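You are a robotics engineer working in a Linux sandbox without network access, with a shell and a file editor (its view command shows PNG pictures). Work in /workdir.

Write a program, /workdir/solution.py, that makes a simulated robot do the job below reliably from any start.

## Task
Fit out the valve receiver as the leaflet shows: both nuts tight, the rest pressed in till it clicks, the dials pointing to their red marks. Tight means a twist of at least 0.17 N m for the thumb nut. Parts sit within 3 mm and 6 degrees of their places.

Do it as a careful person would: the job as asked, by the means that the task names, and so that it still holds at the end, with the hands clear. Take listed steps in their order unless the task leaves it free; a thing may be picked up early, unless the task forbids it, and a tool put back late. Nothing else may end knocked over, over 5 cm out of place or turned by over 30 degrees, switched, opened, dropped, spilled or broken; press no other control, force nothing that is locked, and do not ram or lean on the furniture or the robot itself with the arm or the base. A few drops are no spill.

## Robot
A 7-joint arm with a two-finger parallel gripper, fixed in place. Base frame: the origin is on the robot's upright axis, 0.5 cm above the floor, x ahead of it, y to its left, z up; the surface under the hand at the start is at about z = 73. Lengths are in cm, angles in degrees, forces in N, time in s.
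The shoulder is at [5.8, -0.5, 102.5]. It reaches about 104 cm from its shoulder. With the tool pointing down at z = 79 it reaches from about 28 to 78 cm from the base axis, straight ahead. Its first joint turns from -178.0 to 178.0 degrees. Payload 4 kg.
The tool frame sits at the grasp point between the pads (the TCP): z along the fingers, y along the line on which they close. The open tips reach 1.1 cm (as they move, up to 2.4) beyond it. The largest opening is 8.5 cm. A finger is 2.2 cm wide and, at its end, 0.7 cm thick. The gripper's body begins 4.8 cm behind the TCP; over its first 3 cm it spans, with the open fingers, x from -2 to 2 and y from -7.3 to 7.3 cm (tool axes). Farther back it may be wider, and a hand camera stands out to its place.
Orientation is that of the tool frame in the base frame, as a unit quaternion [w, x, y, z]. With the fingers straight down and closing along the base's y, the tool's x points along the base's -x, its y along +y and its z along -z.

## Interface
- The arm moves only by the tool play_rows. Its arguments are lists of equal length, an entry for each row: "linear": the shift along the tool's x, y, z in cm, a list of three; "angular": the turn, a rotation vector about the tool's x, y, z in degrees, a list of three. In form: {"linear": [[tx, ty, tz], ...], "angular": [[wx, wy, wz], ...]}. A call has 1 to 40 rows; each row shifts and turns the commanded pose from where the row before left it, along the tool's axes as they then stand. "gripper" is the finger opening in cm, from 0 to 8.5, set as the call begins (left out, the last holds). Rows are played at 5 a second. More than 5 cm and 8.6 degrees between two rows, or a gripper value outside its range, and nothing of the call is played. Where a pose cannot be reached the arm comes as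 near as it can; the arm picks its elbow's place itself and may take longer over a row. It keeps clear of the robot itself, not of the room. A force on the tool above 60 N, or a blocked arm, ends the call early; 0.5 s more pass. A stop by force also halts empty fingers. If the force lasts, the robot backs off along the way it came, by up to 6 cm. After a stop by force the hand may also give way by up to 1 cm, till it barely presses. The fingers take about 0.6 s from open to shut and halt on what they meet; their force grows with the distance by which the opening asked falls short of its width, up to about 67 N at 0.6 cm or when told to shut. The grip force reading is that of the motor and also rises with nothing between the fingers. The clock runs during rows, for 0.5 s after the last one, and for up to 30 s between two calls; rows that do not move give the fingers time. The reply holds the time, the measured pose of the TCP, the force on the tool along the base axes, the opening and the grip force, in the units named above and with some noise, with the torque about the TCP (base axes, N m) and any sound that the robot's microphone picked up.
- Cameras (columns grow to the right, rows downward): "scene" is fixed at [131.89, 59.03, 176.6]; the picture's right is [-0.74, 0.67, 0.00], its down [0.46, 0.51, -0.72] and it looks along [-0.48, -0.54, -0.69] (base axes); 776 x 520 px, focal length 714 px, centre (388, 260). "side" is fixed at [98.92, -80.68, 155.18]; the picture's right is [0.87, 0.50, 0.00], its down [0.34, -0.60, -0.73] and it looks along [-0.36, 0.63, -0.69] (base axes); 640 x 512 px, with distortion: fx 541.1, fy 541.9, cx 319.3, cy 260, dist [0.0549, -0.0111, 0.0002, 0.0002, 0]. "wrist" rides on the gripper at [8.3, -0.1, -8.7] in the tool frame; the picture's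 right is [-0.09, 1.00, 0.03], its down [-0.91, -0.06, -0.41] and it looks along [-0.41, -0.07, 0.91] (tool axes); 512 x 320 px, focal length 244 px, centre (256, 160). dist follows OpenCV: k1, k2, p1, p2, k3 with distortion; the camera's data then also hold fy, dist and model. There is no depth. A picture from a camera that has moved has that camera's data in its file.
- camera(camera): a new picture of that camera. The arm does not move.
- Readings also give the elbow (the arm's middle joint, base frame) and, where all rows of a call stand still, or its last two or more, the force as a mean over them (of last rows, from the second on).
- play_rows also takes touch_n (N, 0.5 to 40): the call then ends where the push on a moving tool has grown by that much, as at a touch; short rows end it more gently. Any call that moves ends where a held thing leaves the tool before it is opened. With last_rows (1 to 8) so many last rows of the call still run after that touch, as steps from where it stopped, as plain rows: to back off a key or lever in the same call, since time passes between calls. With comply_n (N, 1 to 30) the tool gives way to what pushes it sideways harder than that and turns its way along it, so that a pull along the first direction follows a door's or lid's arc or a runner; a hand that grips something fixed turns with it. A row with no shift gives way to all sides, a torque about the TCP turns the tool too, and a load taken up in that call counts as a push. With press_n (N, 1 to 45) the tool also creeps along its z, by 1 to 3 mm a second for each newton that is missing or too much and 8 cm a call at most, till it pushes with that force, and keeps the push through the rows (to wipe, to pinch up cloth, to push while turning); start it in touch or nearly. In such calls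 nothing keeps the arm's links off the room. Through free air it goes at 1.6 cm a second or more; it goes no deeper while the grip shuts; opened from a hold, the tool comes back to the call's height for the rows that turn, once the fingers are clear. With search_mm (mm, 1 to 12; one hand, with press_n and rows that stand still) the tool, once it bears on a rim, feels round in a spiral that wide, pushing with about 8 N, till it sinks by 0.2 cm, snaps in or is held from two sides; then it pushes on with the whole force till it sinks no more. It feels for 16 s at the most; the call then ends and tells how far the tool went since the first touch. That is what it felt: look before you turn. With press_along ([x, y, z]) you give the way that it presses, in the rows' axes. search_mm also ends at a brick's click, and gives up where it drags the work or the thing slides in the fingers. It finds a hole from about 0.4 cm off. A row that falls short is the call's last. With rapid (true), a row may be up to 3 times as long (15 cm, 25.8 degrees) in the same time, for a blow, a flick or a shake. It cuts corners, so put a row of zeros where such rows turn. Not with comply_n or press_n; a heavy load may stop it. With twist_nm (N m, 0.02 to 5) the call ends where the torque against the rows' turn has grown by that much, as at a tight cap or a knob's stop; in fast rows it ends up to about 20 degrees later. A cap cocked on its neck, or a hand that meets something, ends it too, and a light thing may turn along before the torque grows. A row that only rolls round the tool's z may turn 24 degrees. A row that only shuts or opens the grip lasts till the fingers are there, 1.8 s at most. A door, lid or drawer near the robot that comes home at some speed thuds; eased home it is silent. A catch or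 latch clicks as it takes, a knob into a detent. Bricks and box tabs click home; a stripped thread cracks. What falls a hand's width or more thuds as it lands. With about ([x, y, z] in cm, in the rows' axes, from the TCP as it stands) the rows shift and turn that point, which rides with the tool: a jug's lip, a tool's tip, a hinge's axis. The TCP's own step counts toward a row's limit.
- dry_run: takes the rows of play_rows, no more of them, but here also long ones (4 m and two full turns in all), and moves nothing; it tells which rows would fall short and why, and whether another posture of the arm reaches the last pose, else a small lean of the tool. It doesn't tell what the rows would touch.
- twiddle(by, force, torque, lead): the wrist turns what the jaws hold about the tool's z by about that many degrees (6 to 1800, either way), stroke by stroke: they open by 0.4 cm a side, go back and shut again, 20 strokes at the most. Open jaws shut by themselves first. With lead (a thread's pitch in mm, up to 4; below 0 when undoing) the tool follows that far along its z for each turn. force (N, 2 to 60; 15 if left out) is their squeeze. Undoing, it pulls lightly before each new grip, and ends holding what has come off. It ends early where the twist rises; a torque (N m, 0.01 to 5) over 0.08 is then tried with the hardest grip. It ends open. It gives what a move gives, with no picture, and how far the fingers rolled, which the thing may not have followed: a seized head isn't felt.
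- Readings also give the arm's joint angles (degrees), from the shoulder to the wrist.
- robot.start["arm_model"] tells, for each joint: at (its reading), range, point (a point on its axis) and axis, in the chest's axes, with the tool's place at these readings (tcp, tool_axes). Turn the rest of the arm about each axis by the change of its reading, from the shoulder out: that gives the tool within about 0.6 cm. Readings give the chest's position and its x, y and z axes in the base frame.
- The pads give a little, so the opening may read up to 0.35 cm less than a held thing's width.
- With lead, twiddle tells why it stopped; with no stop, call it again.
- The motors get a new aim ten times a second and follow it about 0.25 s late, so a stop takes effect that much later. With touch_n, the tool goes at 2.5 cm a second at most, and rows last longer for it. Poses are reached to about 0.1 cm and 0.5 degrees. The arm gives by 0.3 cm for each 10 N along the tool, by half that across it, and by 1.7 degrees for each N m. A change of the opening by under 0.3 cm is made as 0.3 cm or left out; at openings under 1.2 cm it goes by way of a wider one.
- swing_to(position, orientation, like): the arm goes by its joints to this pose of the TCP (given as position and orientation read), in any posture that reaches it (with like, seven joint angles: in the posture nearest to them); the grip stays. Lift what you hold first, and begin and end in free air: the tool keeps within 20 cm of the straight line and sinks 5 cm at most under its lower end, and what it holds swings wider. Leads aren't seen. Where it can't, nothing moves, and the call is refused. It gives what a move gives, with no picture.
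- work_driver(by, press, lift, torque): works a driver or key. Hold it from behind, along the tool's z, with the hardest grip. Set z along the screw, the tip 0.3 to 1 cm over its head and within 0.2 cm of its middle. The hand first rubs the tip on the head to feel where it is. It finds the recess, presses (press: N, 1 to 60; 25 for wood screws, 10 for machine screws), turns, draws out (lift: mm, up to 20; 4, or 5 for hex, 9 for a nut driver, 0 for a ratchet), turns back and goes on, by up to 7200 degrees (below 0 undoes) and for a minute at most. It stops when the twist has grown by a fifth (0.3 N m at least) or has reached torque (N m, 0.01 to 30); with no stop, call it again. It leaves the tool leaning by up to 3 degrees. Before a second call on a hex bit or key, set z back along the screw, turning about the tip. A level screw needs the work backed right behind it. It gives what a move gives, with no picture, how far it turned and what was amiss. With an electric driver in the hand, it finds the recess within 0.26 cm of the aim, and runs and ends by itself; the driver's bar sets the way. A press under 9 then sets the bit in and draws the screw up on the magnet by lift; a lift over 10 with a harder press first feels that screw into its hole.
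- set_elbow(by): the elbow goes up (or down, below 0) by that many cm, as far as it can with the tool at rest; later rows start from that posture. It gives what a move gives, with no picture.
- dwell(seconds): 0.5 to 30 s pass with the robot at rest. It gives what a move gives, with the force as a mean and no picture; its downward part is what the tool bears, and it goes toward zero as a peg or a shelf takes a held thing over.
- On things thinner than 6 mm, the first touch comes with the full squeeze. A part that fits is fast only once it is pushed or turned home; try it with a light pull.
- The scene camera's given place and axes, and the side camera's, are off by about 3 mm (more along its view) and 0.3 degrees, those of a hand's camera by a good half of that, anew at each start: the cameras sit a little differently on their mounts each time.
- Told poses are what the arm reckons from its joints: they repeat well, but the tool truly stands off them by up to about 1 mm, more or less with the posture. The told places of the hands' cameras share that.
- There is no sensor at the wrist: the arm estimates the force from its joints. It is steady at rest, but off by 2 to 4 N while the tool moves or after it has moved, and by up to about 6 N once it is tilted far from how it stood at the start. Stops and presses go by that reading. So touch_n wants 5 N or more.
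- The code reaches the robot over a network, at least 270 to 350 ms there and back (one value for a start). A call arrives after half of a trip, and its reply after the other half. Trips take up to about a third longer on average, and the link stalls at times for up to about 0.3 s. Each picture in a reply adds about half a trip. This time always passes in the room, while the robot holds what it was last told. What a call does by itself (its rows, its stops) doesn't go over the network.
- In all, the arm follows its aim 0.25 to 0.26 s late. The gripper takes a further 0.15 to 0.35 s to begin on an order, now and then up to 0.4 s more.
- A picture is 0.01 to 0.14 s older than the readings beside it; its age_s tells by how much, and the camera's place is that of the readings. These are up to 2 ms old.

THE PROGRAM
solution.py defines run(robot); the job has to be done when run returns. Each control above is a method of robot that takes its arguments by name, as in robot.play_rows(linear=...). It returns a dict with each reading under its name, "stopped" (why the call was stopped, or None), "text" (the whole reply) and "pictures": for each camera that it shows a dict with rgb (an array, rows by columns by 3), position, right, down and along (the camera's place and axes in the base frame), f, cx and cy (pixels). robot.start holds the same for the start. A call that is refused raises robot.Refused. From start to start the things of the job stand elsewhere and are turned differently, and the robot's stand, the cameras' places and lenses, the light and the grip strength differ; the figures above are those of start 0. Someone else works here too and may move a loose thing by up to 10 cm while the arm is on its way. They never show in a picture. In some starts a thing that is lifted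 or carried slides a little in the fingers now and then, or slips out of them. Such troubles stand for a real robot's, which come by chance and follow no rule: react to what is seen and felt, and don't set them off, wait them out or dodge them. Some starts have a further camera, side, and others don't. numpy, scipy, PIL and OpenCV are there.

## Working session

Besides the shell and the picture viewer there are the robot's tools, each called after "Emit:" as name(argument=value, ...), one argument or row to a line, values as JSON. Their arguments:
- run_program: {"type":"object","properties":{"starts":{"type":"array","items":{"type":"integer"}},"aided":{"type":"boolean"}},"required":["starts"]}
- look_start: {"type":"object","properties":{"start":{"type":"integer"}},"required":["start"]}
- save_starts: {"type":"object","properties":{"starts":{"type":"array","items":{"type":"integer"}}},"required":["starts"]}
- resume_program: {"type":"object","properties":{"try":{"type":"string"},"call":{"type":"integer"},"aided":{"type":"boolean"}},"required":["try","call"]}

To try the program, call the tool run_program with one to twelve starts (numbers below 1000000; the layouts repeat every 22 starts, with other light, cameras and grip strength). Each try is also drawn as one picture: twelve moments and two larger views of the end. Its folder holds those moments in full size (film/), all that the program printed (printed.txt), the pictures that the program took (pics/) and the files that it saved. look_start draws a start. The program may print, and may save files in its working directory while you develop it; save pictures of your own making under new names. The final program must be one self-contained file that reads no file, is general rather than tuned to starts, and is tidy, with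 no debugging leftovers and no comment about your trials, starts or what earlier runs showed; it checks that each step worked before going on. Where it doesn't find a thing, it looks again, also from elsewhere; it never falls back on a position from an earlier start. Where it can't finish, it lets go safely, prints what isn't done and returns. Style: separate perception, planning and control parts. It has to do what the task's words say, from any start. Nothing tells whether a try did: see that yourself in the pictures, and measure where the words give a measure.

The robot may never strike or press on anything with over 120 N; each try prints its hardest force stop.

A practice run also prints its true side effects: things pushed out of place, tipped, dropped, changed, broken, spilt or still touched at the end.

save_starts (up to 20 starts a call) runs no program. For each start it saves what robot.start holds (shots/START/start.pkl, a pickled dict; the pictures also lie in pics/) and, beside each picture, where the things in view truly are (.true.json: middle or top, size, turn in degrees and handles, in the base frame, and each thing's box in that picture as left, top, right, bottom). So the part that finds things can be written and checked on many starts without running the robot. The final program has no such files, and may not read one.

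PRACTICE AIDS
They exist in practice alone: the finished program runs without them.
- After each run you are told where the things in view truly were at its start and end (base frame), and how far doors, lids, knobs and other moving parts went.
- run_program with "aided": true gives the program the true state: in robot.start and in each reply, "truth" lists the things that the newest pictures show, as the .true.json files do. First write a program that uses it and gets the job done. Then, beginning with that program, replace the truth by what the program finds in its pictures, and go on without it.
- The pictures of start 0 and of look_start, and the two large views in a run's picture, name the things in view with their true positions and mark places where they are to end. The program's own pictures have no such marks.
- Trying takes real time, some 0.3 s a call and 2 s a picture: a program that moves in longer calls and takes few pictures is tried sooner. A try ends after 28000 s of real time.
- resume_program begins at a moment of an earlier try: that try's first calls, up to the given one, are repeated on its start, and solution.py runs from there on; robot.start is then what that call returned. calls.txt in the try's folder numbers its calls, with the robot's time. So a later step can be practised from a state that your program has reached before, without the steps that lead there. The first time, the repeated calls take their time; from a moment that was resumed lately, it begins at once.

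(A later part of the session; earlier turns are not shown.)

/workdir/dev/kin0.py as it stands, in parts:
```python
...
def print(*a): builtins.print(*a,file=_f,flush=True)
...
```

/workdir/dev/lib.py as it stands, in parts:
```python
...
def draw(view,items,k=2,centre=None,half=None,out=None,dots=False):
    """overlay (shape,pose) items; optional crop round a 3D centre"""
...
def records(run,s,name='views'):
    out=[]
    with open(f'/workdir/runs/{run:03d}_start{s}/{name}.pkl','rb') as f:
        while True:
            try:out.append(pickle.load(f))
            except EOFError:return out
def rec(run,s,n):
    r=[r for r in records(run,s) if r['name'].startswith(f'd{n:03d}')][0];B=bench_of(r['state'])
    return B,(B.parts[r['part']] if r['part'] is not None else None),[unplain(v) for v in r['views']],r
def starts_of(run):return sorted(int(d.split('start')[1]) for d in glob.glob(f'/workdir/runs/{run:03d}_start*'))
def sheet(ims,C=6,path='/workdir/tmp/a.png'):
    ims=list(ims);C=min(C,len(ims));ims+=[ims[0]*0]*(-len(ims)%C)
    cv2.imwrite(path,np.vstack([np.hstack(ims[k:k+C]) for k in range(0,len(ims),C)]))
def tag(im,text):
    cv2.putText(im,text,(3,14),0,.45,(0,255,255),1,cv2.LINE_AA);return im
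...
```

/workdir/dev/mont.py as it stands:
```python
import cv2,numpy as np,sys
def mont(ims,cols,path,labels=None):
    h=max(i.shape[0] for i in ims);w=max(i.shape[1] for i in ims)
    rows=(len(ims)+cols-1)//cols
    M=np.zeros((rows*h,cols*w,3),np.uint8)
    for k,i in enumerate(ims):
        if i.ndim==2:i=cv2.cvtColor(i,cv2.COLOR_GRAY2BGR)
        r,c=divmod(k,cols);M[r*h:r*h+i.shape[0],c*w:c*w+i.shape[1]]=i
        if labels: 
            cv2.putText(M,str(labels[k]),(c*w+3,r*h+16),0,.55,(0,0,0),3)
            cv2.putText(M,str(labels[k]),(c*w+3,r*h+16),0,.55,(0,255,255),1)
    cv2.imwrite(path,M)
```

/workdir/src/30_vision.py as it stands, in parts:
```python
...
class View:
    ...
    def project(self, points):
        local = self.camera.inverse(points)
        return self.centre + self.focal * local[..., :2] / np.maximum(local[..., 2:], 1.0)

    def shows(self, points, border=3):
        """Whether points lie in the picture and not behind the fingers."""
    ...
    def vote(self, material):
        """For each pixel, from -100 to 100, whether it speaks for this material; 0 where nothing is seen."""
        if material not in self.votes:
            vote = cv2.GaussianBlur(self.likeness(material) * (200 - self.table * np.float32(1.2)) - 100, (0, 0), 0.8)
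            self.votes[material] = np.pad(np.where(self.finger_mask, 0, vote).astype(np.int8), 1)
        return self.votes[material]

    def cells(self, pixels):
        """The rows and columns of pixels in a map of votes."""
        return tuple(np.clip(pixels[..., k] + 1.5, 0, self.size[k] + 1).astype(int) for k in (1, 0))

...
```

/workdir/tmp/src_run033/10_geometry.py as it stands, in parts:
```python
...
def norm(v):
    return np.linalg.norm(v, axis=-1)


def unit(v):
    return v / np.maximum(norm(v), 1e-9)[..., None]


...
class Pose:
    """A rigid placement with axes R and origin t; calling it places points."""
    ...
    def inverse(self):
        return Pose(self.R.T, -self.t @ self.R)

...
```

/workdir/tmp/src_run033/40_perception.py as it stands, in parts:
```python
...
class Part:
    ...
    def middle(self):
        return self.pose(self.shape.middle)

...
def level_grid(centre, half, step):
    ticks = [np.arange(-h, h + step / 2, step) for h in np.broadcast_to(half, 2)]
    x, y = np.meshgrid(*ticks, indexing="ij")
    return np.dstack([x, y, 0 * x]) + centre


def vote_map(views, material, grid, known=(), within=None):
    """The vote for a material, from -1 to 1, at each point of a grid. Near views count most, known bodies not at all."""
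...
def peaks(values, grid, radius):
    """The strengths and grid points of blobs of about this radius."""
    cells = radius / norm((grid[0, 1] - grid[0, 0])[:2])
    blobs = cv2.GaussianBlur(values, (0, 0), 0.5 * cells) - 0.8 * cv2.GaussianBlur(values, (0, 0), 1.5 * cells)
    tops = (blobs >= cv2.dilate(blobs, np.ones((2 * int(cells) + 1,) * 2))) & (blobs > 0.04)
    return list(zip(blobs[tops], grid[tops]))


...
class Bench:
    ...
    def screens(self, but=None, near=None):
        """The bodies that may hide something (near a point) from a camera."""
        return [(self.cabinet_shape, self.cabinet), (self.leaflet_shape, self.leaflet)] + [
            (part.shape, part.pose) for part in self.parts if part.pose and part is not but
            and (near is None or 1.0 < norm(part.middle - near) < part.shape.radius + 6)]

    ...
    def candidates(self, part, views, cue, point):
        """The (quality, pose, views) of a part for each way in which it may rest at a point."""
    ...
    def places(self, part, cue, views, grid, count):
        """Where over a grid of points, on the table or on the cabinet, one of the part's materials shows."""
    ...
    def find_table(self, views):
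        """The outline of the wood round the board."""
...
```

```bash
cd /workdir && cat src/70_job.py src/65_scout.py
```

```text
# ======================================================================================
# Control: the job
# ======================================================================================

SNAP_FORCES = (12, 20, 30, 40, 45, 45, 55)
SILENT_FORCES = {NUT: (), TRANSFORMER: (10,)}    # for the parts that do not click
MOST_EFFORT = 21     # attempts at one part; an impasse counts as three


@contextmanager
def noting_setbacks(part):
    """Lets the work go on after a step with a part has failed, or a fit or a plan has had no solution."""
    try:
        yield
    except (Trouble, ValueError) as trouble:
        log('TROUBLE', trouble)  #dbg
        print(f"Setback with the {part.kind.name}: {trouble}.")
        part.trouble = trouble
        part.effort += 2 * isinstance(trouble, Impasse)


class Fitter:
    """Fits the parts in the leaflet's order."""

    def __init__(self, robot):
        self.hand, self.bench = Hand(robot), Bench()
        self.scout = Scout(self.hand, self.bench)

    def planner(self, part, without=()):
        return Planner(self.hand.arm, self.bench.without(without), part, self.hand.hold)

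    def hover(self, stance):
        """Brings the hand, opened if it is empty, over a stance."""
        hand = self.hand
        if hand.hold:
            above = stance.tool.shifted(Z * HOVER)
        else:
            above = backed(stance.tool, stance.back).shifted(way_out(stance.tool) * HOVER)
            hand.grip(stance.opening)
        hand.travel(self.scout.room(), above, stance.wrist_way)

    def grasp(self, part, stance):
        """Closes the fingers on a part; gently where they get little of a light one, which a hard grip would shoot out."""
        hand, planned = self.hand, stance.hold
        part.tried.append(stance.tool)
        self.hover(stance)
        part.pose, view = stance.part, hand.look()
        there = self.bench.confirm(part, view)
        log('hover shift', part.pose.t - stance.part.t)  #dbg
        report(self, 'hover', [view], part)  #dbg
        if not there:
            raise Trouble("it has moved")
        arrived = hand.reach_in(part.pose @ planned.pose.inverse, stance.back)
        in_hand = hand.tool.inverse @ part.pose
        if arrived and planned.cost > POOR_GRIP and part.kind not in (TRANSFORMER, HORN):
            hand.clasp(planned.width)
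        elif arrived:
            hand.grip(0)
        log('width', hand.opening, 'for', planned.width, 'arrived', arrived)  #dbg
        if not (arrived and 0.5 < hand.opening < planned.width + 0.6):
            hand.release(stance)
            raise Trouble("the fingers did not get hold of it")
        hold = Hold(in_hand, planned.contact, hand.opening + 0.1, np.inf, in_hand)
        if (firm := squeezed(part, hold)) and abs(hold.width - planned.width) < 0.5:
            hold.cost, hold.expected, hold.doubt = planned.cost, firm, 0.8
        hand.part, hand.hold, hand.clicked = part, hold, False

    def take(self, part, stance):
        hand = self.hand
        log('plan', 'direct' if stance.direct else 'relay', '%.1f' % stance.cost, 'lean', angle_between(stance.tool.axis, -Z).round(), stance.hold.contact, stance.opening, part.kind.name, 'back', stance.back)  #dbg
        self.grasp(part, stance)
        for tool in self.scout.room().lifting(hand.tool, hand.opening, part):
            if not hand.feel_to(tool, 0.5, 25):
                hand.release(stance)
                raise Trouble("it does not come away")
        view = hand.look()
        refit_hold(part, hand.hold, view)
        report(self, 'lifted', [view], part)  #dbg

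    def lay_down(self, part, stance):
        """Leaves the held part on the ground or in a holder; it stays in the hand if it misses the holder."""
        hand = self.hand
        if not self.bench.holder_at(part.kind, stance.part):
            self.hover(stance)
            hand.feel_to(stance.tool.shifted(Z * 0.05), 0.4, 7)
            hand.release(stance)
        elif (holder := self.line_up(part, stance)) and self.insert(part, holder):
            hand.release(stance)

    def put_away(self, taken):
        """Empties the hand: at a place that suits the next grip, else at any free one, else where the part came from."""
        hand, part = self.hand, self.hand.part
        for anyhow in (False, False, False, True, True):
            if hand.hold and (stance := self.planner(part).laying_down(anyhow) or anyhow and taken):
                log('laying %.1f' % stance.cost, 'anyhow' * anyhow, 'back' * (stance is taken), stance.part.t, stance.part.R[2])  #dbg
                with noting_setbacks(part):
                    self.lay_down(part, stance)
                if hand.hold:
                    part.tried.append(stance.tool)
        if hand.hold:
            hand.feel_to(hand.tool.shifted(Z * (self.bench.table - hand.tool.t[2])), 0.4, 7)
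            hand.release()

    def line_up(self, part, stance):
        """Brings the held part just over a seat or holder; returns the pose of that, or None if the plan no longer holds."""
        hand, bench, hold, place = self.hand, self.bench, self.hand.hold, stance.part.t
        on_base = bench.base(place).inverse @ stance.part
        self.hover(stance)
        for height in (0.8, 0.25):
            view = hand.look()
            _, slid = refit_hold(part, hold, view)
            steady = self.scout.follow([view], place) and not slid and np.isfinite(hold.cost)
            report(self, 'seat', [view], part)  #dbg
            if not steady:
                return None
            seat = bench.base(place) @ on_base
            hand.move(seat.shifted(seat.axis * (part.depth + height)) @ hold.pose.inverse, 0.5, 4, gripper=0)
        return seat

    def see_miss(self, part, on_base, mouth):
        """Where the camera sees the held part's foot, pressed on a seat, from the seat's mouth; None if the part has tipped."""
        hand, bench = self.hand, self.bench
        view, hold = hand.look(), replace(hand.hold, expected=hand.hold.pose)
        mark, _ = refit_hold(part, hold, view)
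        (bench.refit_cabinet if bench.over_cabinet(mouth.t) else bench.refit_board)([view], mouth.t)
        report(self, 'stuck', [view], part)  #dbg
        if mark > FOUND and angle_between(hold.pose.axis, hand.hold.pose.axis) > 6:
            hand.hold = replace(hold, expected=hold.pose)
            return None
        seat, foot = bench.base(mouth.t) @ on_base, Z * part.shape.bounds[0]
        return (part.pose(foot) - seat(foot + Z * part.depth)) @ mouth.R

    def insert(self, part, seat, forces=()):
        """Lowers the held part into a seat, trying spot after spot, and presses it; returns whether it found the holes."""
        def tool_at(spot, height):
            return (seat @ Pose(turn(Z * spot[2]))).shifted(mouth([*spot[:2], height]) - seat.t) @ hand.hold.pose.inverse

        hand, spot, landings = self.hand, np.zeros(3), [-0.2]
        on_base = self.bench.base(seat.t).inverse @ seat
        sight = (seat.t - hand.tool(hand.mount.true.t)) @ seat.R
        groping = Groping(part.kind, unit(sight), min(1 + 0.5 * part.misses, 2.5))
        mouth, hand.clicked = seat @ Pose(turn(Z * heading(sight)), Z * part.depth), False
        top, hand.hold.doubt = tool_at(spot, 0.2), Hold.doubt
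        for poke in range(12):
            way_down = rows_between(top, tool_at(spot, -part.depth - 0.3), 0.12, 1)
            hand.play(rows_between(hand.tool, top, 0.3, 3) + [STILL] + way_down, touch_n=11)
            press, landing = Press(hand, Pose(seat.R, part.pose.t)), mouth.inverse(part.pose.t)[2]
            surface = max(landings[-1], landing)
            at = mouth.inverse(part.pose.t)  #dbg
            if not hand.clicked and landing > surface - ENTERED:
                press.wiggle(part.kind.play)
            reached = mouth.inverse(part.pose.t)
            log('poke', spot, at, reached, 'elev %.0f' % (angle_between(sight, Z) - 90))  #dbg
            if hand.clicked or reached[2] <= surface - ENTERED:
                if self.bench.parts.index(part) in FORCE_PUSH: forces = ()  #dbg
                press.drive(forces)
                return True
            seen = self.see_miss(part, on_base, mouth)
            log('seen', seen)  #dbg
            if seen is None:
                break
            if not poke:
                groping.hint(spot, Z * landing, 1)
            groping.hint(reached, seen, 0.5)
            groping.missed(spot, np.r_[reached[:2], spot[2]], reached[2])
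            landings.append(landing)
            spot = groping.next_spot(landing)
            top = tool_at(spot, surface + 0.35)
            hand.move(hand.tool.shifted(seat.axis * 1.6), 0.55)
        else:
            part.misses += 1
            if part.misses % 2 == 0:    # the part is to be laid down and measured anew
                hand.hold.cost = np.inf
        hand.move(hand.tool.shifted(seat.axis * HOVER))
        return False

    def may_let_go(self, part):
        """Whether the held part is in its seat after a press.

        A part that has not clicked is left to be pressed from above; the first time only if it is well in.
        """
        hand, bench, hold = self.hand, self.bench, self.hand.hold
        if bench.parts.index(part) in FORCE_PUSH: return True  #dbg
        part.presses += 1
        log('eased', bench.misfit(part).t, turn_vector(bench.misfit(part).R))  #dbg
        if hand.clicked:
            return True
        slide = max(-bench.misfit(part).t[2], 0)
        hold.expected = hold.pose @ Pose(t=Z * slide)
        view = hand.look()
        refit_hold(part, hold, view)
        bench.refit_cabinet([view], part.pose.t)
        log('noclick misfit', bench.misfit(part).t, turn_vector(bench.misfit(part).R))  #dbg
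        report(self, 'noclick', [view], part)  #dbg
        if slide > 1 or part.kind is HORN or not bench.is_in_seat(part):
            return False
        return bench.misfit(part).t[2] < 0.55 * part.depth or part.kind in SILENT_FORCES or part.presses > 1

    def seat(self, part, stance):
        """One try at getting the held part into its seat."""
        hand = self.hand
        if not (seat := self.line_up(part, stance)):
            return
        part.tried.append(stance.tool)
        if not self.insert(part, seat, SILENT_FORCES.get(part.kind, SNAP_FORCES)):
            return self.scout.check_cabinet(seat.t)
        if not self.may_let_go(part):
            hand.move(hand.tool.shifted(seat.axis * HOVER), 0.5)
            raise Trouble("it did not go home")
        hand.release(stance)
        part.settle(hand.clicked)
        part.tried.clear()
        view = hand.look()
        self.bench.refit_cabinet([view], seat.t)
        report(self, 'done', [view], part)  #dbg

    def fetch(self, part):
        """Takes a loose part and seats it or, if it cannot be held well for that, lays it down elsewhere."""
        blind = self.bench.hides_turn(part)
        taken = self.planner(part).taking(aside=blind)
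        if not taken:
            if part.effort > 2:
                self.make_room(part)
            raise Impasse("there is no way to take it")
        if blind:
            taken.hold.cost = np.inf
        try:
            self.take(part, taken)
            for _ in range(3):
                if not (stance := self.hand.hold and self.planner(part).seating(taken)):
                    break
                log('seating %.1f' % stance.cost, 'lean', angle_between(stance.tool.axis, -Z).round())  #dbg
                self.seat(part, stance)
        finally:
            self.put_away(taken)

    def make_room(self, part):
        """Frees a part that cannot be taken: lays aside a neighbour that is in the way, or pushes the part along."""
        neighbours = self.bench.neighbours(part, 8)
        for other in neighbours if self.planner(part, neighbours).taking() else ():
            self.scout.inspect(other)
            if taken := self.planner(other).taking(aside=True):
                try:
                    return self.take(other, taken)
                finally:
                    self.put_away(taken)
        if raking := part.pose and self.planner(part).raking():
            self.rake(*raking)
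            part.pose = part.pose.shifted(raking[2])

    def rake(self, tool, wrist_way, shift):
        hand = self.hand
        log('!rake', shift)  #dbg
        hand.grip(0)
        hand.travel(self.scout.room(), tool.shifted(Z * HOVER), wrist_way)
        if hand.feel_to(tool, 0.4, 7):
            hand.feel_to(tool.shifted(shift), 0.3, 10)
        hand.move(hand.arm.raised(hand.tool, HOVER), 1.0)

    def tighten(self, nut):
        """Runs a nut down its stud, stroke by stroke, until it is tight."""
        hand, bench = self.hand, self.bench
        stance, span = self.planner(nut).stroke()
        log('stroke %.1f' % stance.cost, span, 'lean', angle_between(stance.tool.axis, -Z).round(), stance.hold.contact)  #dbg
        if not stance:
            raise Impasse("there is no way to turn it")
        stance.opening = min(stance.opening, stance.hold.width + 0.9)
        on_cabinet = (bench.cabinet.inverse @ stance.tool).shifted(Z * np.clip(bench.misfit(nut).t[2] - 0.1, 0.05, 0.25))
        nut.tried.append(stance.tool)
        self.hover(stance)
        if not self.scout.follow([hand.look()], stance.part.t):
            raise Trouble("the cabinet has moved")
        try:
            if not hand.reach_in(bench.cabinet @ on_cabinet, stance.back):
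                raise Trouble("the fingers did not get round it")
            nut.done = hand.screw_down(bench.cabinet @ on_cabinet, stance, span)
        finally:
            hand.release(stance)
        report(self, 'done',  #dbg
        self.scout.check_cabinet(stance.part.t)
        , nut)  #dbg

    def set_dial(self, dial):
        """Checks that a dial points to its mark, and turns it there if it does not."""
        hand, bench = self.hand, self.bench
        dial.pose = bench.seat(dial)
        views = self.scout.close_views(dial)
        _, dial.pose = bench.sharpen(dial, dial.pose, views, bench.screens(dial, dial.middle))
        error = heading(bench.misfit(dial).R[:, 0])
        log('!dial error %.1f' % error)  #dbg
        report(self, 'dial', views, dial)  #dbg
        dial.done = abs(error) < 3
        if not dial.done and (stance := self.planner(dial).goal.best()):
            self.grasp(dial, stance)
            hand.orbit(hand.tool.inverse @ bench.seat(dial), -error, 2, twist_nm=0.5)
            hand.release(stance)

    def push_home(self, part):
        """Presses with the shut fingers on a part that is in its seat but not home."""
        hand = self.hand
        if not (stance := self.planner(part).pushing()):
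            raise Impasse("there is no way to press it")
        part.tried.append(stance.tool)
        self.hover(stance)
        hand.clicked = False
        hand.feel_to(stance.tool.shifted(-0.3 * Z), 0.2, 8)
        Press(hand, Pose(self.bench.cabinet.R, hand.tool(stance.hold.contact))).drive(SILENT_FORCES.get(part.kind, SNAP_FORCES))
        log('!pushed', hand.tool.t - stance.tool.t, 'lean', angle_between(stance.tool.axis, -Z).round())  #dbg
        part.settle(hand.clicked or hand.tool.t[2] < stance.tool.t[2] + 0.15)
        if part.home and not hand.clicked and part.kind not in SILENT_FORCES:
            print(f"The {part.kind.name} is fully down, but no click was heard.")
        hand.move(hand.tool.shifted(Z * HOVER), 1.0)

    def advance(self, part):
        """Looks how a part stands, and does the next thing that it needs."""
        if part.kind is DIAL and part.home:
            return self.set_dial(part)
        self.scout.inspect(part)
        part.seated = self.bench.is_in_seat(part) and (part.home or part.kind is not HORN)
        if not part.seated:
            return self.fetch(part)
        log('!in seat', self.bench.misfit(part).t)  #dbg
        if part.kind is NUT:
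            return self.tighten(part)
        if part.home or (part.kind is TRANSFORMER and self.bench.misfit(part).t[2] < 0.5):
            part.done = True
        else:
            self.push_home(part)

    def attempt(self, part):
        part.effort += 1
        mark(self, part, part.effort)  #dbg
        with noting_setbacks(part):
            self.advance(part)

    def work(self):
        """Does the steps in order. Within a step, a part that gives trouble waits for the others, unless it was dropped."""
        self.scout.survey()
        for n, part in enumerate(self.bench.parts): part.done = bool(ONLY) and n not in ONLY  #dbg
        parts = iter(self.bench.parts)
        for step in [[next(parts) for _ in step] for step in STEPS]:
            while pending := [part for part in step if not part.done and part.effort < MOST_EFFORT]:
                self.attempt(min(pending, key=lambda part: -1 if isinstance(part.trouble, Slip) else part.effort // 3))

    def withdraw(self):
        """Leaves the hand empty and well above the bench."""
        hand = self.hand
        with suppress(Trouble):
            if hand.hold:
                hand.release()
            hand.move(hand.arm.raised(hand.tool, max(self.bench.table + 32 - hand.tool.t[2], 0)))


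def run(robot):
    robot = Spy(robot)  #dbg
    fitter = Fitter(robot)
    try:
        fitter.work()
    except Trouble as trouble:
        print(f"Nothing is fitted: {trouble}.")
    except Capped:  #dbg
        return print('CAPPED', sum(part.done for part in fitter.bench.parts))  #dbg
    finally:
        fitter.withdraw()
        for part in fitter.bench.parts:
            if not part.done:
                print(f"The {part.kind.name} is not done: {part.trouble}.")


# ======================================================================================
# Control: looking round
# ======================================================================================

SLANT = 0.7


class Scout:
    """Takes the wrist camera to where it has to look, and keeps the bench up to date."""

    def __init__(self, hand, bench):
        self.hand, self.bench = hand, bench

    def room(self):
        return Room(self.hand.arm, self.bench, self.hand.part)

    def aim(self, room, point, distance, others=(), sides=(Z,)):
        """Points the camera at a place, as far as the arm gets."""
        hand = self.hand
        if viewpoint := room.viewpoint(hand.mount.true, point, distance, hand.joints, others, sides):
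            with suppress(Trouble):
                hand.travel(room, *viewpoint)
                if not hand.hold and hand.opening < 1.5:
                    hand.grip(8.5)
                return  #dbg
        log('!aim failed', bool(viewpoint))  #dbg

    def look_at(self, room, point, distance, others=(), sides=(Z,)):
        self.aim(room, point, distance, others, sides)
        return self.hand.look()

    def look_round(self, point, distance):
        """Two views of a point from different sides."""
        room = self.room()
        view = self.look_at(room, point, distance)
        return [view, self.look_at(room, point, distance, [view])]

    def sweep(self, slant):
        """Views all over the table: from straight above, or slanting in toward the cabinet."""
        bench, room, views = self.bench, self.room(), []
        cells = [(column - 2.5, row * (-1) ** column) for column in range(6) for row in (-1, 0, 1)]
        points = [bench.board((15 + 5 * slant) * (X * x + Y * y)) for x, y in cells if slant or abs(x) > 1 or y < 1]
        for point in min(points, points[::-1], key=lambda order: norm(order[0] - self.hand.tool.t)):
            outward = unit((point - bench.cabinet.t) * [1, 1, 0])
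            views.append(self.look_at(room, point, 27, sides=[unit(Z + slant * outward)]))
        return views

    def survey(self):
        """Finds the board, the leaflet, the cabinet and as many of the parts as it can."""
        hand, bench, room = self.hand, self.bench, self.room()
        rough = spot_board([View(hand.picture("scene"))]) or spot_board(
            [self.look_at(room, level(angle) * 55 + Z * NOMINAL_TABLE, 48) for angle in range(-75, 76, 30)])
        for across in (0, -10, 10) if rough else ():
            pictures = []
            for along in range(-40, 41, 16):
                self.aim(room, rough(X * along + Y * across), 40)
                pictures.append(hand.picture("wrist"))
            hand.mount = calibrate_mount(hand.mount.told, pictures, hand.opening)
            if bench.find_fixtures([View(picture, hand.mount, hand.opening) for picture in pictures]):
                break
        else:
            raise Impasse("the board and the cabinet were not found")
        for slant in (0, SLANT):
            if bench.lost:
                views = self.sweep(slant)
                bench.find_parts(bench.lost, views, bench.board.t, (58, 34))
                report(self, 'survey', views)  #dbg
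        bench.headroom = 0

    def follow(self, views, near):
        """Measures the board and the cabinet near a point; False if that was not there and had to be looked for."""
        bench = self.bench
        if not bench.over_cabinet(near):
            bench.refit_board(views, near)
        if bench.refit_cabinet(views, near):
            return True
        log('!cabinet lost')  #dbg
        report(self, 'lost', views)  #dbg
        if not any(bench.find_cabinet(self.look_round(bench.cabinet.t, distance)) for distance in (34, 45)):
            raise Trouble("the cabinet is not where it was")
        return False

    def check_cabinet(self, near):
        """Measures the cabinet from two sides."""
        views = self.look_round(self.bench.cabinet.t, 28)
        self.follow(views, near)
        return views  #dbg

    def search(self, part):
        """Looks for a lost part round the place where it was last seen, then all over the table."""
        def found(views, centre, half):
            bench.recheck(bench.loose, views)
            for on_cabinet in (False, True):
                bench.find_parts(bench.lost, views, centre, half, on_cabinet, part.kind)
            report(self, 'search', views, part)  #dbg
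            return part.pose

        bench = self.bench
        if part.last_seen is not None:
            below = np.append(part.last_seen[:2], bench.floor(part.last_seen))
            if found(self.look_round(below, 28), below, 28):
                return
        part.effort += 2
        if not any(found(self.sweep(slant), bench.board.t, (64, 40)) for slant in (0, SLANT)):
            raise Impasse("it is nowhere to be seen")

    def close_views(self, part):
        """Views of a part from close by; of a lying valve also one of its pins."""
        pose, middle, room = part.pose, part.middle, self.room()
        views = self.look_round(middle, 13 + part.shape.radius)
        if part.kind in VALVES and pose.axis[2] < 0.7:
            views.append(self.look_at(room, pose.t, 16, sides=[unit(Z - pose.axis)]))
        self.follow(views, middle)
        return views

    def inspect(self, part):
        """Measures a loose part from close by."""
        for _ in range(3):
            if not part.pose:
                self.search(part)
            views = self.close_views(part)
            self.bench.refit(part, views)
            report(self, 'inspect', views, part)  #dbg
            if part.pose and norm(part.middle - part.last_seen) < 3:
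                return
        raise Trouble("it is not where it seemed to be")
```

```bash
cd /workdir/dev && cat > miss345.py <<'EOF'
from lib import *
for r in records(37,345): print(r['name'],r['part'],len(r['views']))
B,part,views,r=rec(37,345,1)
true=np.array([70.6,7.7,75.4])
for p in B.parts: print(p.kind.name,p.pose and p.middle.round(1))
seen=sorted([v for v in views if v.shows(true[None]).all()],key=lambda v:norm(v.camera.t-true))
ims=[draw(v,[(p.shape,p.pose) for p in B.parts if p.pose],centre=true,half=9,out=400) for v in seen[:3]]
ims+=[draw(v,[],centre=true,half=9,out=400) for v in seen[:3]]
sheet(ims,3)
EOF
python miss345.py
```

```text
d001_survey None 16
d002_survey None 18
d003_inspect_orangecoil 8 2
d004_search_orangecoil 8 2
d005_lost None 2
d006_inspect_orangecoil 8 2
d007_search_orangecoil 8 2
d008_search_orangecoil 8 16
d009_search_orangecoil 8 18
d010_inspect_orangecoil 8 2
d011_search_orangecoil 8 2
d012_search_orangecoil 8 16
d013_search_orangecoil 8 18
d014_search_orangecoil 8 2
d015_search_orangecoil 8 16
transformer [38.  47.8 76.7]
thumb nut [46.6 53.5 75.7]
thumb nut [50.9 50.5 75.5]
condenser [76.  10.  75.5]
condenser None
dial [37.3 61.2 74.9]
dial [52.4 45.3 75.7]
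pilot light [83.6 10.3 75.3]
orange coil None
green coil [75.9  4.5 78.5]
gold valve [67.7  4.3 78.8]
red valve [68.8 -2.  76.2]
silver valve [63.8  7.6 78.9]
horn [39.4 39.  80.2]
```

View /workdir/tmp/a.png

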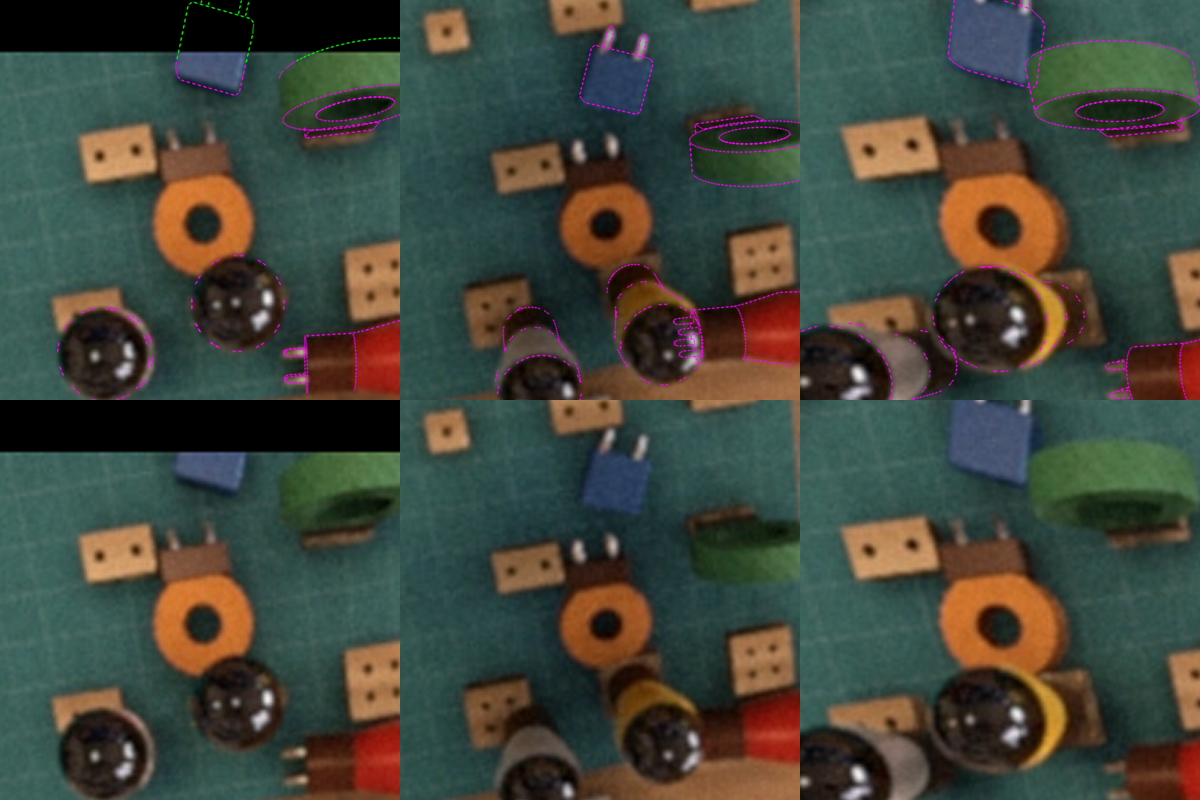

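```bash
cd /workdir && cat src/30_vision.py | head -190
```

```text
# ======================================================================================
# Perception: pictures, and the fitting of shapes to them
# ======================================================================================


@dataclass
class Mount:
    """The wrist camera's pose in the tool frame, as told and as calibrated."""
    told: Pose
    true: Pose


class View:
    """One picture together with the pose of its camera."""

    def __init__(self, picture, mount=None, opening=None):
        axes = Rotation.from_matrix(np.c_[picture["right"], picture["down"], picture["along"]])
        self.camera = Pose(axes.as_matrix(), picture["position"])
        self.opening = opening
        if mount:
            self.tool = self.camera @ mount.told.inverse
            self.camera = self.tool @ mount.true
        self.rgb = np.ascontiguousarray(picture["rgb"], np.uint8)
        self.focal = picture["f"]
        self.centre = np.array([picture["cx"], picture["cy"]]) - 0.5
        self.size = np.array(self.rgb.shape[1::-1])
        self.votes = {}

    def from_tool(self):
        """The same picture with the tool frame as its world."""
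        view = copy(self)
        view.camera, view.tool = self.tool.inverse @ self.camera, Pose()
        return view

    def project(self, points):
        local = self.camera.inverse(points)
        return self.centre + self.focal * local[..., :2] / np.maximum(local[..., 2:], 1.0)

    def shows(self, points, border=3):
        """Whether points lie in the picture and not behind the fingers."""
        pixels = self.project(points)
        shown = ((pixels >= border) & (pixels < self.size - 1 - border)).all(-1)
        if self.opening is not None:
            between = np.abs(self.tool.inverse(points)[..., 1]) < self.opening / 2 - 0.1
            column, row = np.moveaxis(np.clip(pixels, 0, self.size - 1).astype(int), -1, 0)
            shown &= between | ~self.finger_mask[row, column]
        return shown

    def shadow(self, clouds):
        """The pixels covered by the convex hulls of these clouds of points."""
        mask = np.zeros(self.rgb.shape[:2], np.uint8)
        for cloud in clouds:
            if (self.camera.inverse(cloud)[:, 2] > 1).any():
                cv2.fillConvexPoly(mask, cv2.convexHull(self.project(cloud).astype(np.int32)), 1)
        return mask

    @cached_property
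    def finger_mask(self):
        blocks = [] if self.opening is None else finger_blocks(self.opening)
        return cv2.dilate(self.shadow(self.tool(corners(block)) for block in blocks), np.ones((7, 7))) > 0

    def uncovered(self, bodies, within=None):
        """Which cells of a map of votes show neither these placed shapes nor the fingers."""
        free = (self.shadow(pose(cloud) for shape, pose in bodies for cloud in shape.hulls) == 0) & ~self.finger_mask
        return np.pad(free if within is None else free & (self.shadow([within]) > 0), 1)

    @cached_property
    def tones(self):
        """Lightness and two colour differences, scaled so that equal steps are equally telling."""
        red, green, blue = np.moveaxis((self.rgb.astype(np.float32) / 255 + 0.02) ** 0.75, -1, 0)
        tones = np.dstack([(red + green + blue) / 3, red - green, 0.7 * ((red + green) / 2 - blue)])
        return cv2.GaussianBlur(tones, (0, 0), 0.6)

    @cached_property
    def hsv(self):
        return cv2.split(cv2.cvtColor(cv2.GaussianBlur(self.rgb, (0, 0), 0.7), cv2.COLOR_RGB2HSV_FULL))

    @cached_property
    def table(self):
        """For each pixel, from 0 to 100, whether it has the wood colour that rules the picture's middle."""
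        hue, saturation, value = (channel.astype(np.float32) for channel in self.hsv)
        chroma = np.dstack(cv2.polarToCart(saturation, hue * np.float32(np.pi / 128)))
        row, column = np.nonzero(cv2.erode(self.likeness("table") * ~self.finger_mask, np.ones((15, 15))) > 0.5)
        if len(row) < 4000:
            return np.zeros(hue.shape, np.uint8)
        pick = even_picks(np.exp(-0.5 * (norm(np.c_[column, row] - self.centre) / 80) ** 2), 2000)
        samples, bright = chroma[row[pick], column[pick]], value[row[pick], column[pick]]
        near = norm(samples - np.median(samples, 0)) < 40
        for _ in range(4):
            distance = norm(samples - samples[near].mean(0))
            near = distance <= max(20, np.percentile(distance, 20))
        whiten = np.linalg.cholesky(np.linalg.inv(np.cov(samples[near].T) + 16 * np.eye(2))).astype(np.float32)
        alike = np.clip(2.2 - norm((chroma - samples[near].mean(0)) @ whiten) / 2, 0, 1)
        return (100 * alike * np.interp(value / np.median(bright[near]), [0.3, 0.55, 1.15, 1.4], [0, 1, 1, 0])).astype(np.uint8)

    @cached_property
    def edge_votes(self):
        """For eight directions and each pixel, from 0 to 100, whether an edge runs that way close by."""
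        across, down = (cv2.Sobel(self.tones, -1, *order, scale=1 / 8) for order in ((1, 0), (0, 1)))
        xx, yy, xy = dot(across, across), dot(down, down), dot(across, down)
        votes = []
        for angle in np.arange(8) * np.pi / 4:
            bias = float(np.cos(angle)) * (yy - xx) / 2 - float(np.sin(angle)) * xy
            strength = np.maximum(np.sqrt(np.abs((xx + yy) / 2 + bias)) - np.sqrt(np.abs((xx + yy) / 2 - bias)) - 0.006, 0)
            clarity = cv2.GaussianBlur(100 * strength / (strength + 0.03), (0, 0), 0.7)
            votes.append(np.pad(np.where(self.finger_mask, 0, clarity).astype(np.uint8), 1))
        return np.array(votes)

    def likeness(self, material):
        """For each pixel, from 0 to 1, whether it has this material's colour."""
        steps, best = np.arange(256, dtype=np.float32), 0
        for hue, saturation, value in COLOURS[material]:
            beyond = [(np.abs(wrap(steps * 360 / 256 - sum(hue) / 2)) - (hue[1] - hue[0]) / 2) / 8]
            beyond += [np.maximum(low - steps / 255, steps / 255 - high) / 0.12 for low, high in (saturation, value)]
            h, s, v = (cv2.LUT(channel, np.clip(1 - excess, 0, 1)) for channel, excess in zip(self.hsv, beyond))
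            best = np.maximum(best, h * s * v)
        return best

    def vote(self, material):
        """For each pixel, from -100 to 100, whether it speaks for this material; 0 where nothing is seen."""
        if material not in self.votes:
            vote = cv2.GaussianBlur(self.likeness(material) * (200 - self.table * np.float32(1.2)) - 100, (0, 0), 0.8)
            self.votes[material] = np.pad(np.where(self.finger_mask, 0, vote).astype(np.int8), 1)
        return self.votes[material]

    def cells(self, pixels):
        """The rows and columns of pixels in a map of votes."""
        return tuple(np.clip(pixels[..., k] + 1.5, 0, self.size[k] + 1).astype(int) for k in (1, 0))

    def nearest_edges(self, pixels, normals, reach):
        """Along each normal, the distance to the most likely edge and how clear it is (0 to 1)."""
        step = max(0.5, reach / 6)
        offsets = np.arange(-14, 15) * step
        lines = pixels[:, None] + normals[:, None] * offsets[:, None]
        aside = normals[:, None, ::-1] * [0.6, -0.6]
        one, other = (cv2.remap(self.tones, (lines + shift).astype(np.float32), None, cv2.INTER_CUBIC,
                                borderMode=cv2.BORDER_REPLICATE) for shift in (aside, -aside))
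        middle = (one + other) / 2
        slope = norm(middle[:, 2:] - middle[:, :-2]) / min(2 * step, 2.0)
        skew = norm(one - other)[:, 2:-2] / 1.2
        before, here, after = slope[:, :-2], slope[:, 1:-1], slope[:, 2:]
        strength = np.maximum(here - 1.5 * skew - 0.002, 0) * ((here >= before) & (here > after))
        clarity = strength / (strength + 0.02)
        best = np.argmax(clarity * np.exp(-0.5 * (offsets[2:-2] / reach) ** 2), 1)
        pick = np.arange(len(best)), best
        bend = np.minimum(before[pick] + after[pick] - 2 * here[pick], -1e-9)
        return offsets[best + 2] + step * np.clip((before[pick] - after[pick]) / (2 * bend), -1, 1), clarity[pick]


class Tracing:
    """The edges of a shape that one view should show, and their match with the picture."""

    def __init__(self, shape, pose, view, screens=()):
        points, spans, materials, crease = shape.outline(pose.inverse(view.camera.t))
        keep = view.shows(pose(points))
        for screen, placed in screens:
            keep &= ~screen.hides(placed.inverse(pose(points)), placed.inverse(view.camera.t))
        self.view, self.points, self.spans = view, points[keep], spans[keep]
        self.materials, self.share = materials[keep], keep.sum() / (len(keep) + 1e-9)
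        self.trust = np.where(crease[keep], 0.4, 1.0)

    def match(self, pose, reach):
        """Pixel distances to the picture's edges, their change with a shift, lengths and clarity."""
        view, placed = self.view, pose(self.points)
        pixels = view.project(placed)
        along = view.project(pose(self.points + self.spans)) - pixels
        normals = unit(along)[:, ::-1] * [-1, 1]
        misses, clarity = view.nearest_edges(pixels, normals, reach)
        local = view.camera.inverse(placed)
        inward = -dot(normals, local[:, :2]) / local[:, 2]
        rates = np.c_[normals, inward] @ view.camera.R.T * view.focal / local[:, 2:]
        return misses, rates, np.minimum(norm(along), 6) * self.trust, clarity

    def evidence(self, pose):
        """How much more of the outline lies on edges than chance gives, relative to its rim's length."""
        misses, _, lengths, clarity = self.match(pose, 1.5)
        pixels = self.view.project(pose(self.points))
        crowding = np.maximum(1 - norm(pixels[:, None] - pixels) / 3, 0) @ lengths / np.maximum(lengths, 3)
        rim = cv2.arcLength(cv2.convexHull(pixels.astype(np.float32)), True)
        return lengths / np.maximum(crowding, 1) @ (clarity / (1 + (misses / 1.2) ** 2) ** 2 - 0.2) / (rim + 5)

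    def contrast(self, pose):
        """From -1 to 1, how well each material's colour ends where its outline does."""
        pixels = self.view.project(pose(self.points))
        along = self.view.project(pose(self.points + self.spans)) - pixels
        outward, total = unit(along)[:, ::-1] * [-2, 2], 0.0
        lengths = norm(along) * (self.trust == 1) * (self.materials != "hole")
        for material in set(self.materials) - {"hole"}:
            vote, own = self.view.vote(material), self.materials == material
```

```bash
cd /workdir/dev && cat > miss345.py <<'EOF'
from lib import *
B,part,views,r=rec(37,345,1)
true=np.array([70.6,7.7,75.4])
part=B.parts[8]
print(part.kind.cues,B.table,B.board.t, B.table_outline.round(0)[:,:2].tolist())
grid = Pose(B.board.R, (*B.board.t[:2], B.table+.4))(level_grid((0, 0, 0), (58,34), 0.5))
print(np.round(B.places(part,'orange',views,grid,12),1))
known=B.screens()
vm=vote_map(views,'orange',grid+Z*2,known,B.table_outline)
pk=sorted(peaks(np.maximum(vm,-.2)+.2,grid+Z*2,min(0.55 * part.shape.radius, 2.2)),key=lambda f:-f[0])
for s,p in pk[:20]:print('%.2f'%s,p.round(1))
seen=sorted([v for v in views if v.shows(true[None]).all()],key=lambda v:norm(v.camera.t-true))
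for v in seen[:4]:
    u=v.project(true+[0,1.4,0.7]).astype(int);print(v.rgb[u[1],u[0]],v.vote('orange')[v.cells(v.project(true+[0,1.4,0.7]))])
cv2.imwrite('/workdir/tmp/a.png',cv2.resize((vm*127+128).astype(np.uint8),None,fx=4,fy=4).T)
print([ (round(m,2),p(part.shape.middle).round(1)) for m,p,s in B.candidates(part,views,'orange',true)])
EOF
python miss345.py
```

```text
['orange'] 73.86563016360633 [57.58 27.23 74.61] [[-7.0, 56.0], [72.0, -50.0], [72.0, -51.0], [82.0, -43.0], [114.0, 1.0], [101.0, 33.0], [96.0, 39.0], [75.0, 62.0], [63.0, 71.0], [37.0, 89.0], [35.0, 90.0], [29.0, 86.0], [22.0, 81.0]]
[[ 49.8 -10.   79.3]
 [ 50.9 -13.   78.3]
 [ 53.5 -16.1  78.3]
 [ 46.3 -12.8  75.3]
 [ 57.  -19.6  79.3]
 [ 61.7 -25.4  79.3]
 [102.8  -6.2  79.3]
 [ 99.6  -9.5  79.3]
 [ 47.9 -11.6  76.3]
 [ 61.2 -30.4  75.3]
 [ 48.9 -15.2  75.3]
 [ 87.3 -22.   75.3]]
0.56 [46.3 -9.6 76.3]
0.52 [104.9  -6.4  76.3]
0.49 [ 50.4 -14.7  76.3]
0.49 [ 86.7 -21.3  76.3]
0.49 [ 62.1 -29.   76.3]
0.49 [108.1  -3.2  76.3]
0.48 [100.6 -10.6  76.3]
0.48 [70.1  7.8 76.3]
0.46 [ 96.6 -14.5  76.3]
0.45 [ 55.5 -20.9  76.3]
0.44 [ 91.7 -17.9  76.3]
0.43 [ 78.2 -28.2  76.3]
0.42 [24.  18.6 76.3]
0.42 [22.4 20.6 76.3]
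0.40 [ 84.1 -26.   76.3]
0.31 [ 68.3 -34.3  76.3]
0.29 [ 72.9 -31.2  76.3]
0.21 [11.1 35.2 76.3]
0.15 [ 70.6 -26.   76.3]
0.13 [ 7.4 39.9 76.3]
[121  81  62] -23
[68 32 14] -90
[97 57 38] -61
[70 49 34] -61
[(-0.25, array([70.5,  7.7, 76.7])), (0.79, array([70.5,  7.7, 75.6])), (-0.25, array([70.6,  7.6, 76.1]))]
```

View /workdir/tmp/a.png

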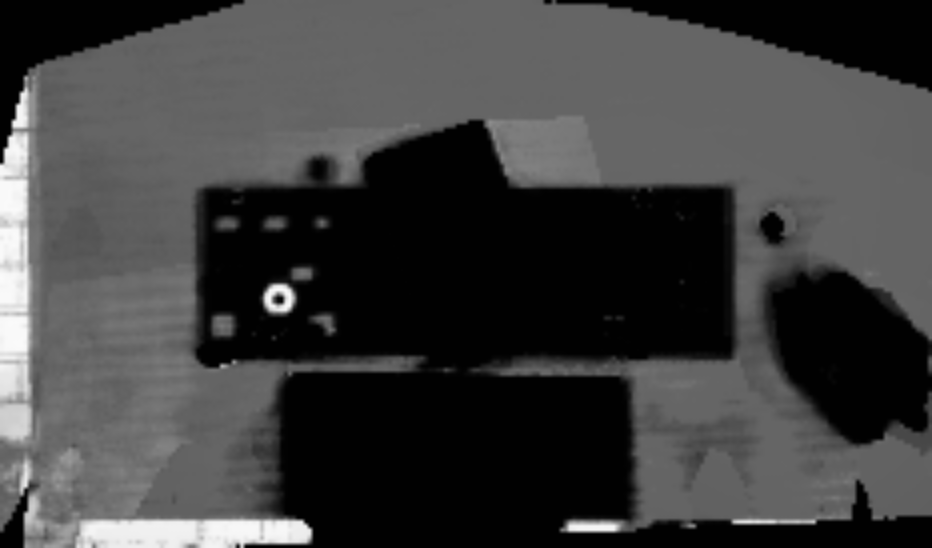

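```bash
cd /workdir/dev && cat > outl.py <<'EOF'
from lib import *
def ortho(B,views):
    grid = Pose(B.board.R, (*B.board.t[:2], B.table))(level_grid((0, 0, 0), (72,47), 0.33))
    tot=0;cnt=0
    for v in views:
        px=v.project(grid).astype(np.float32);w=v.shows(grid)*unit(v.camera.t-grid)[...,2]**8
        tot=tot+cv2.remap(v.rgb,px,None,1)*w[...,None];cnt=cnt+w
    return np.ascontiguousarray((tot/(cnt[...,None]+1e-9)).astype(np.uint8).transpose(1,0,2)[...,::-1])
def line(im,B,c):
    p=(B.board.inverse(B.table_outline)[:,:2]+[72,47])/.33
    cv2.polylines(im,[p.astype(np.int32)],True,c,1)
ims=[]
for run,s in [(37,s) for s in starts_of(37)]:
    B,part,views,r=rec(run,s,1)
    im=ortho(B,views);line(im,B,(0,0,255));B.find_table(views);line(im,B,(0,255,0));ims.append(tag(im,str(s)))
sheet(ims,3)
EOF
python outl.py
```

```text
(no output)
```

View /workdir/tmp/a.png

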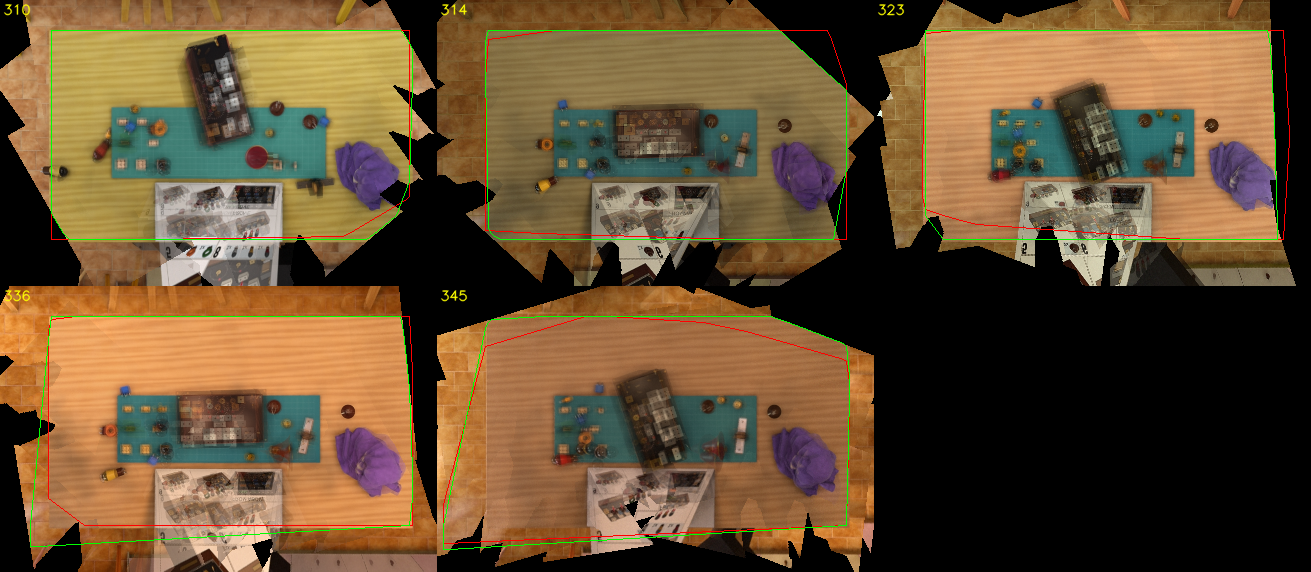

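```bash
cd /workdir/dev && cat mounttest4.py; echo ------; cat fromfinal.py; echo -----; cat testsurvey.py; ls ../runs | wc -l; ls ../runs/037_start345/pics | head -20; df -h /workdir | tail -1; grep -n "table_outline\|nearest_edge\|on_table" ../src/*.py
```

```text
from lib import *
import json
S=pickle.load(open('/workdir/tmp/mountset.pkl','rb'))
def pic(f):
    d=json.load(open(f[:-3]+'json'));d['rgb']=cv2.imread(f)[...,::-1].copy();return d
out=[];t0=time.time()
for s,(run,told,fs,more) in S.items():
    told=Pose(*told)
    M=[calibrate_mount(told,[pic(f) for f in F],8.52).true for F in (fs,more[:6],more[6:12])]
    out.append((round(float(max(norm(m.t-M[0].t) for m in M)),3),s,round(float(norm(M[0].t-told.t)),2)))
print((time.time()-t0)/303,sorted(out)[::-1][:8],[o for o in out if o[1]==310])
------
"""rebuild views and a bench from the pictures of a final-build run"""
from lib import *
import json
class Final:
    def __init__(s,run,start):
        s.D=f'/workdir/runs/{run:03d}_start{start}/pics/';s.ns=sorted(int(os.path.basename(f).split('_')[0]) for f in glob.glob(s.D+'*_wrist.png'))[2:]
        told=told_mount(start);P=[s.pic(n) for n in s.ns[:6]];s.mount=calibrate_mount(told,P,8.52)
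        s.B=Bench();s.B.find_fixtures([View(p,s.mount,8.52) for p in P]);s.B.headroom=0;s.arm=Arm(D.start(start))
    def pic(s,n):
        d=json.load(open(s.D+f'{n:03d}_wrist.json'));d['rgb']=cv2.imread(s.D+f'{n:03d}_wrist.png')[...,::-1].copy();return d
    def views(s,*ns,opening=8.5):return [View(s.pic(n),s.mount,opening) for n in ns]
-----
from lib import *
def check(B,T,verbose=False):
    out=[]
    for p in B.parts:
        ts=D.get(T,key_of(p.kind))
        if p.pose is None:out.append(f'{p.kind.name} MISSING');continue
        if not ts:continue
        t=min(ts,key=lambda t:norm(t['centre']-p.middle));d=norm(t['centre']-p.middle);dt=angle_between(p.pose.axis,Z)-t['tilt']
        if d>.4 or abs(dt)>10 or verbose:out.append(f'{p.kind.name} d={d:.1f} tilt {t["tilt"]}{dt:+.0f} q={p.quality:.2f}')
    return out
if __name__=='__main__':
  for s in map(int,sys.argv[1:]) if sys.argv[1:] else D.STARTS:
    V,T,sc=load(s);W=[v for v in V if v.name=='survey'];B=Bench();t=time.time();ok=B.find_fixtures(W);t1=time.time()-t
    if not ok:print(s,'NO FIXTURES');continue
    B.find_parts(B.parts,W+[v for v in V if v.name not in('scene','survey','cab')][::2],B.board.t,(58,34));t2=time.time()-t
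    c=check(B,T)
    for p in B.parts:
        if p.pose:
            U=sorted([v for v in V if key_of(p.kind) in v.name],key=lambda v:norm(v.project(p.middle)-v.centre))[:2]
            if U and norm(U[-1].project(p.middle)-U[-1].centre)<70:B.refit(p,U)
    print(s,f'{t1:.0f} {t2:.0f} {time.time()-t:.0f}s',c,check(B,T),'minq %.2f'%min([p.quality for p in B.parts if p.pose] or [0]),flush=True)
    pickle.dump(dict(scale=B.scale,table=B.table,cloth=B.cloth,table_outline=B.table_outline,poses=[p and (p.R,p.t) for p in [B.board,B.cabinet,B.leaflet]+[p.pose for p in B.parts]]),open(f'/workdir/tmp/bench{s}.pkl','wb'))
163
000_scene.json
000_scene.png
000_side.json
000_side.png
000_wrist.json
000_wrist.png
001_wrist.json
001_wrist.png
002_scene.json
002_scene.png
006_wrist.json
006_wrist.png
008_wrist.json
008_wrist.png
011_wrist.json
011_wrist.png
013_wrist.json
013_wrist.png
015_wrist.json
015_wrist.png
/dev/vda        252G   12G   70G  15% /
../src/30_vision.py:131:    def nearest_edges(self, pixels, normals, reach):
../src/30_vision.py:169:        misses, clarity = view.nearest_edges(pixels, normals, reach)
../src/40_perception.py:189:        self.board_shape = self.holder_shape = self.cabinet_shape = self.table_outline = None
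../src/40_perception.py:217:    def on_table(self, points):
../src/40_perception.py:218:        sides = ConvexHull(self.table_outline[:, :2]).equations
../src/40_perception.py:221:    def nearest_edge(self, point):
../src/40_perception.py:223:        x, y, offset = max(ConvexHull(self.table_outline[:, :2]).equations, key=lambda side: side @ [*point[:2], 1])
../src/40_perception.py:308:        black = vote_map(views, "black", grid, [(self.leaflet_shape, self.leaflet)], self.table_outline)
../src/40_perception.py:429:            votes = np.maximum(vote_map(views, cue, grid + Z * height, known, self.table_outline), -0.2) + 0.2
../src/40_perception.py:468:        self.table_outline = inside[ConvexHull(inside[:, :2]).vertices]
../src/50_space.py:128:        inward, room_left = self.bench.nearest_edge(part.middle)
../src/55_transfers.py:242:        even = (np.ptp(bench.ground(rings), axis=1) < 0.1) & bench.on_table(grid[:, None] + circle(size + 6, 12)).all(1)
../src/55_transfers.py:356:            if room.close_up(part.middle).gaps(path, 0.0).min() > -0.4 and self.bench.on_table(part.middle + way * (length + 6)):
../src/90_dbg.py:86:    return dict(scale=B.scale, table=B.table, cloth=B.cloth, table_outline=B.table_outline, seats=[p.seated for p in B.parts],
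```

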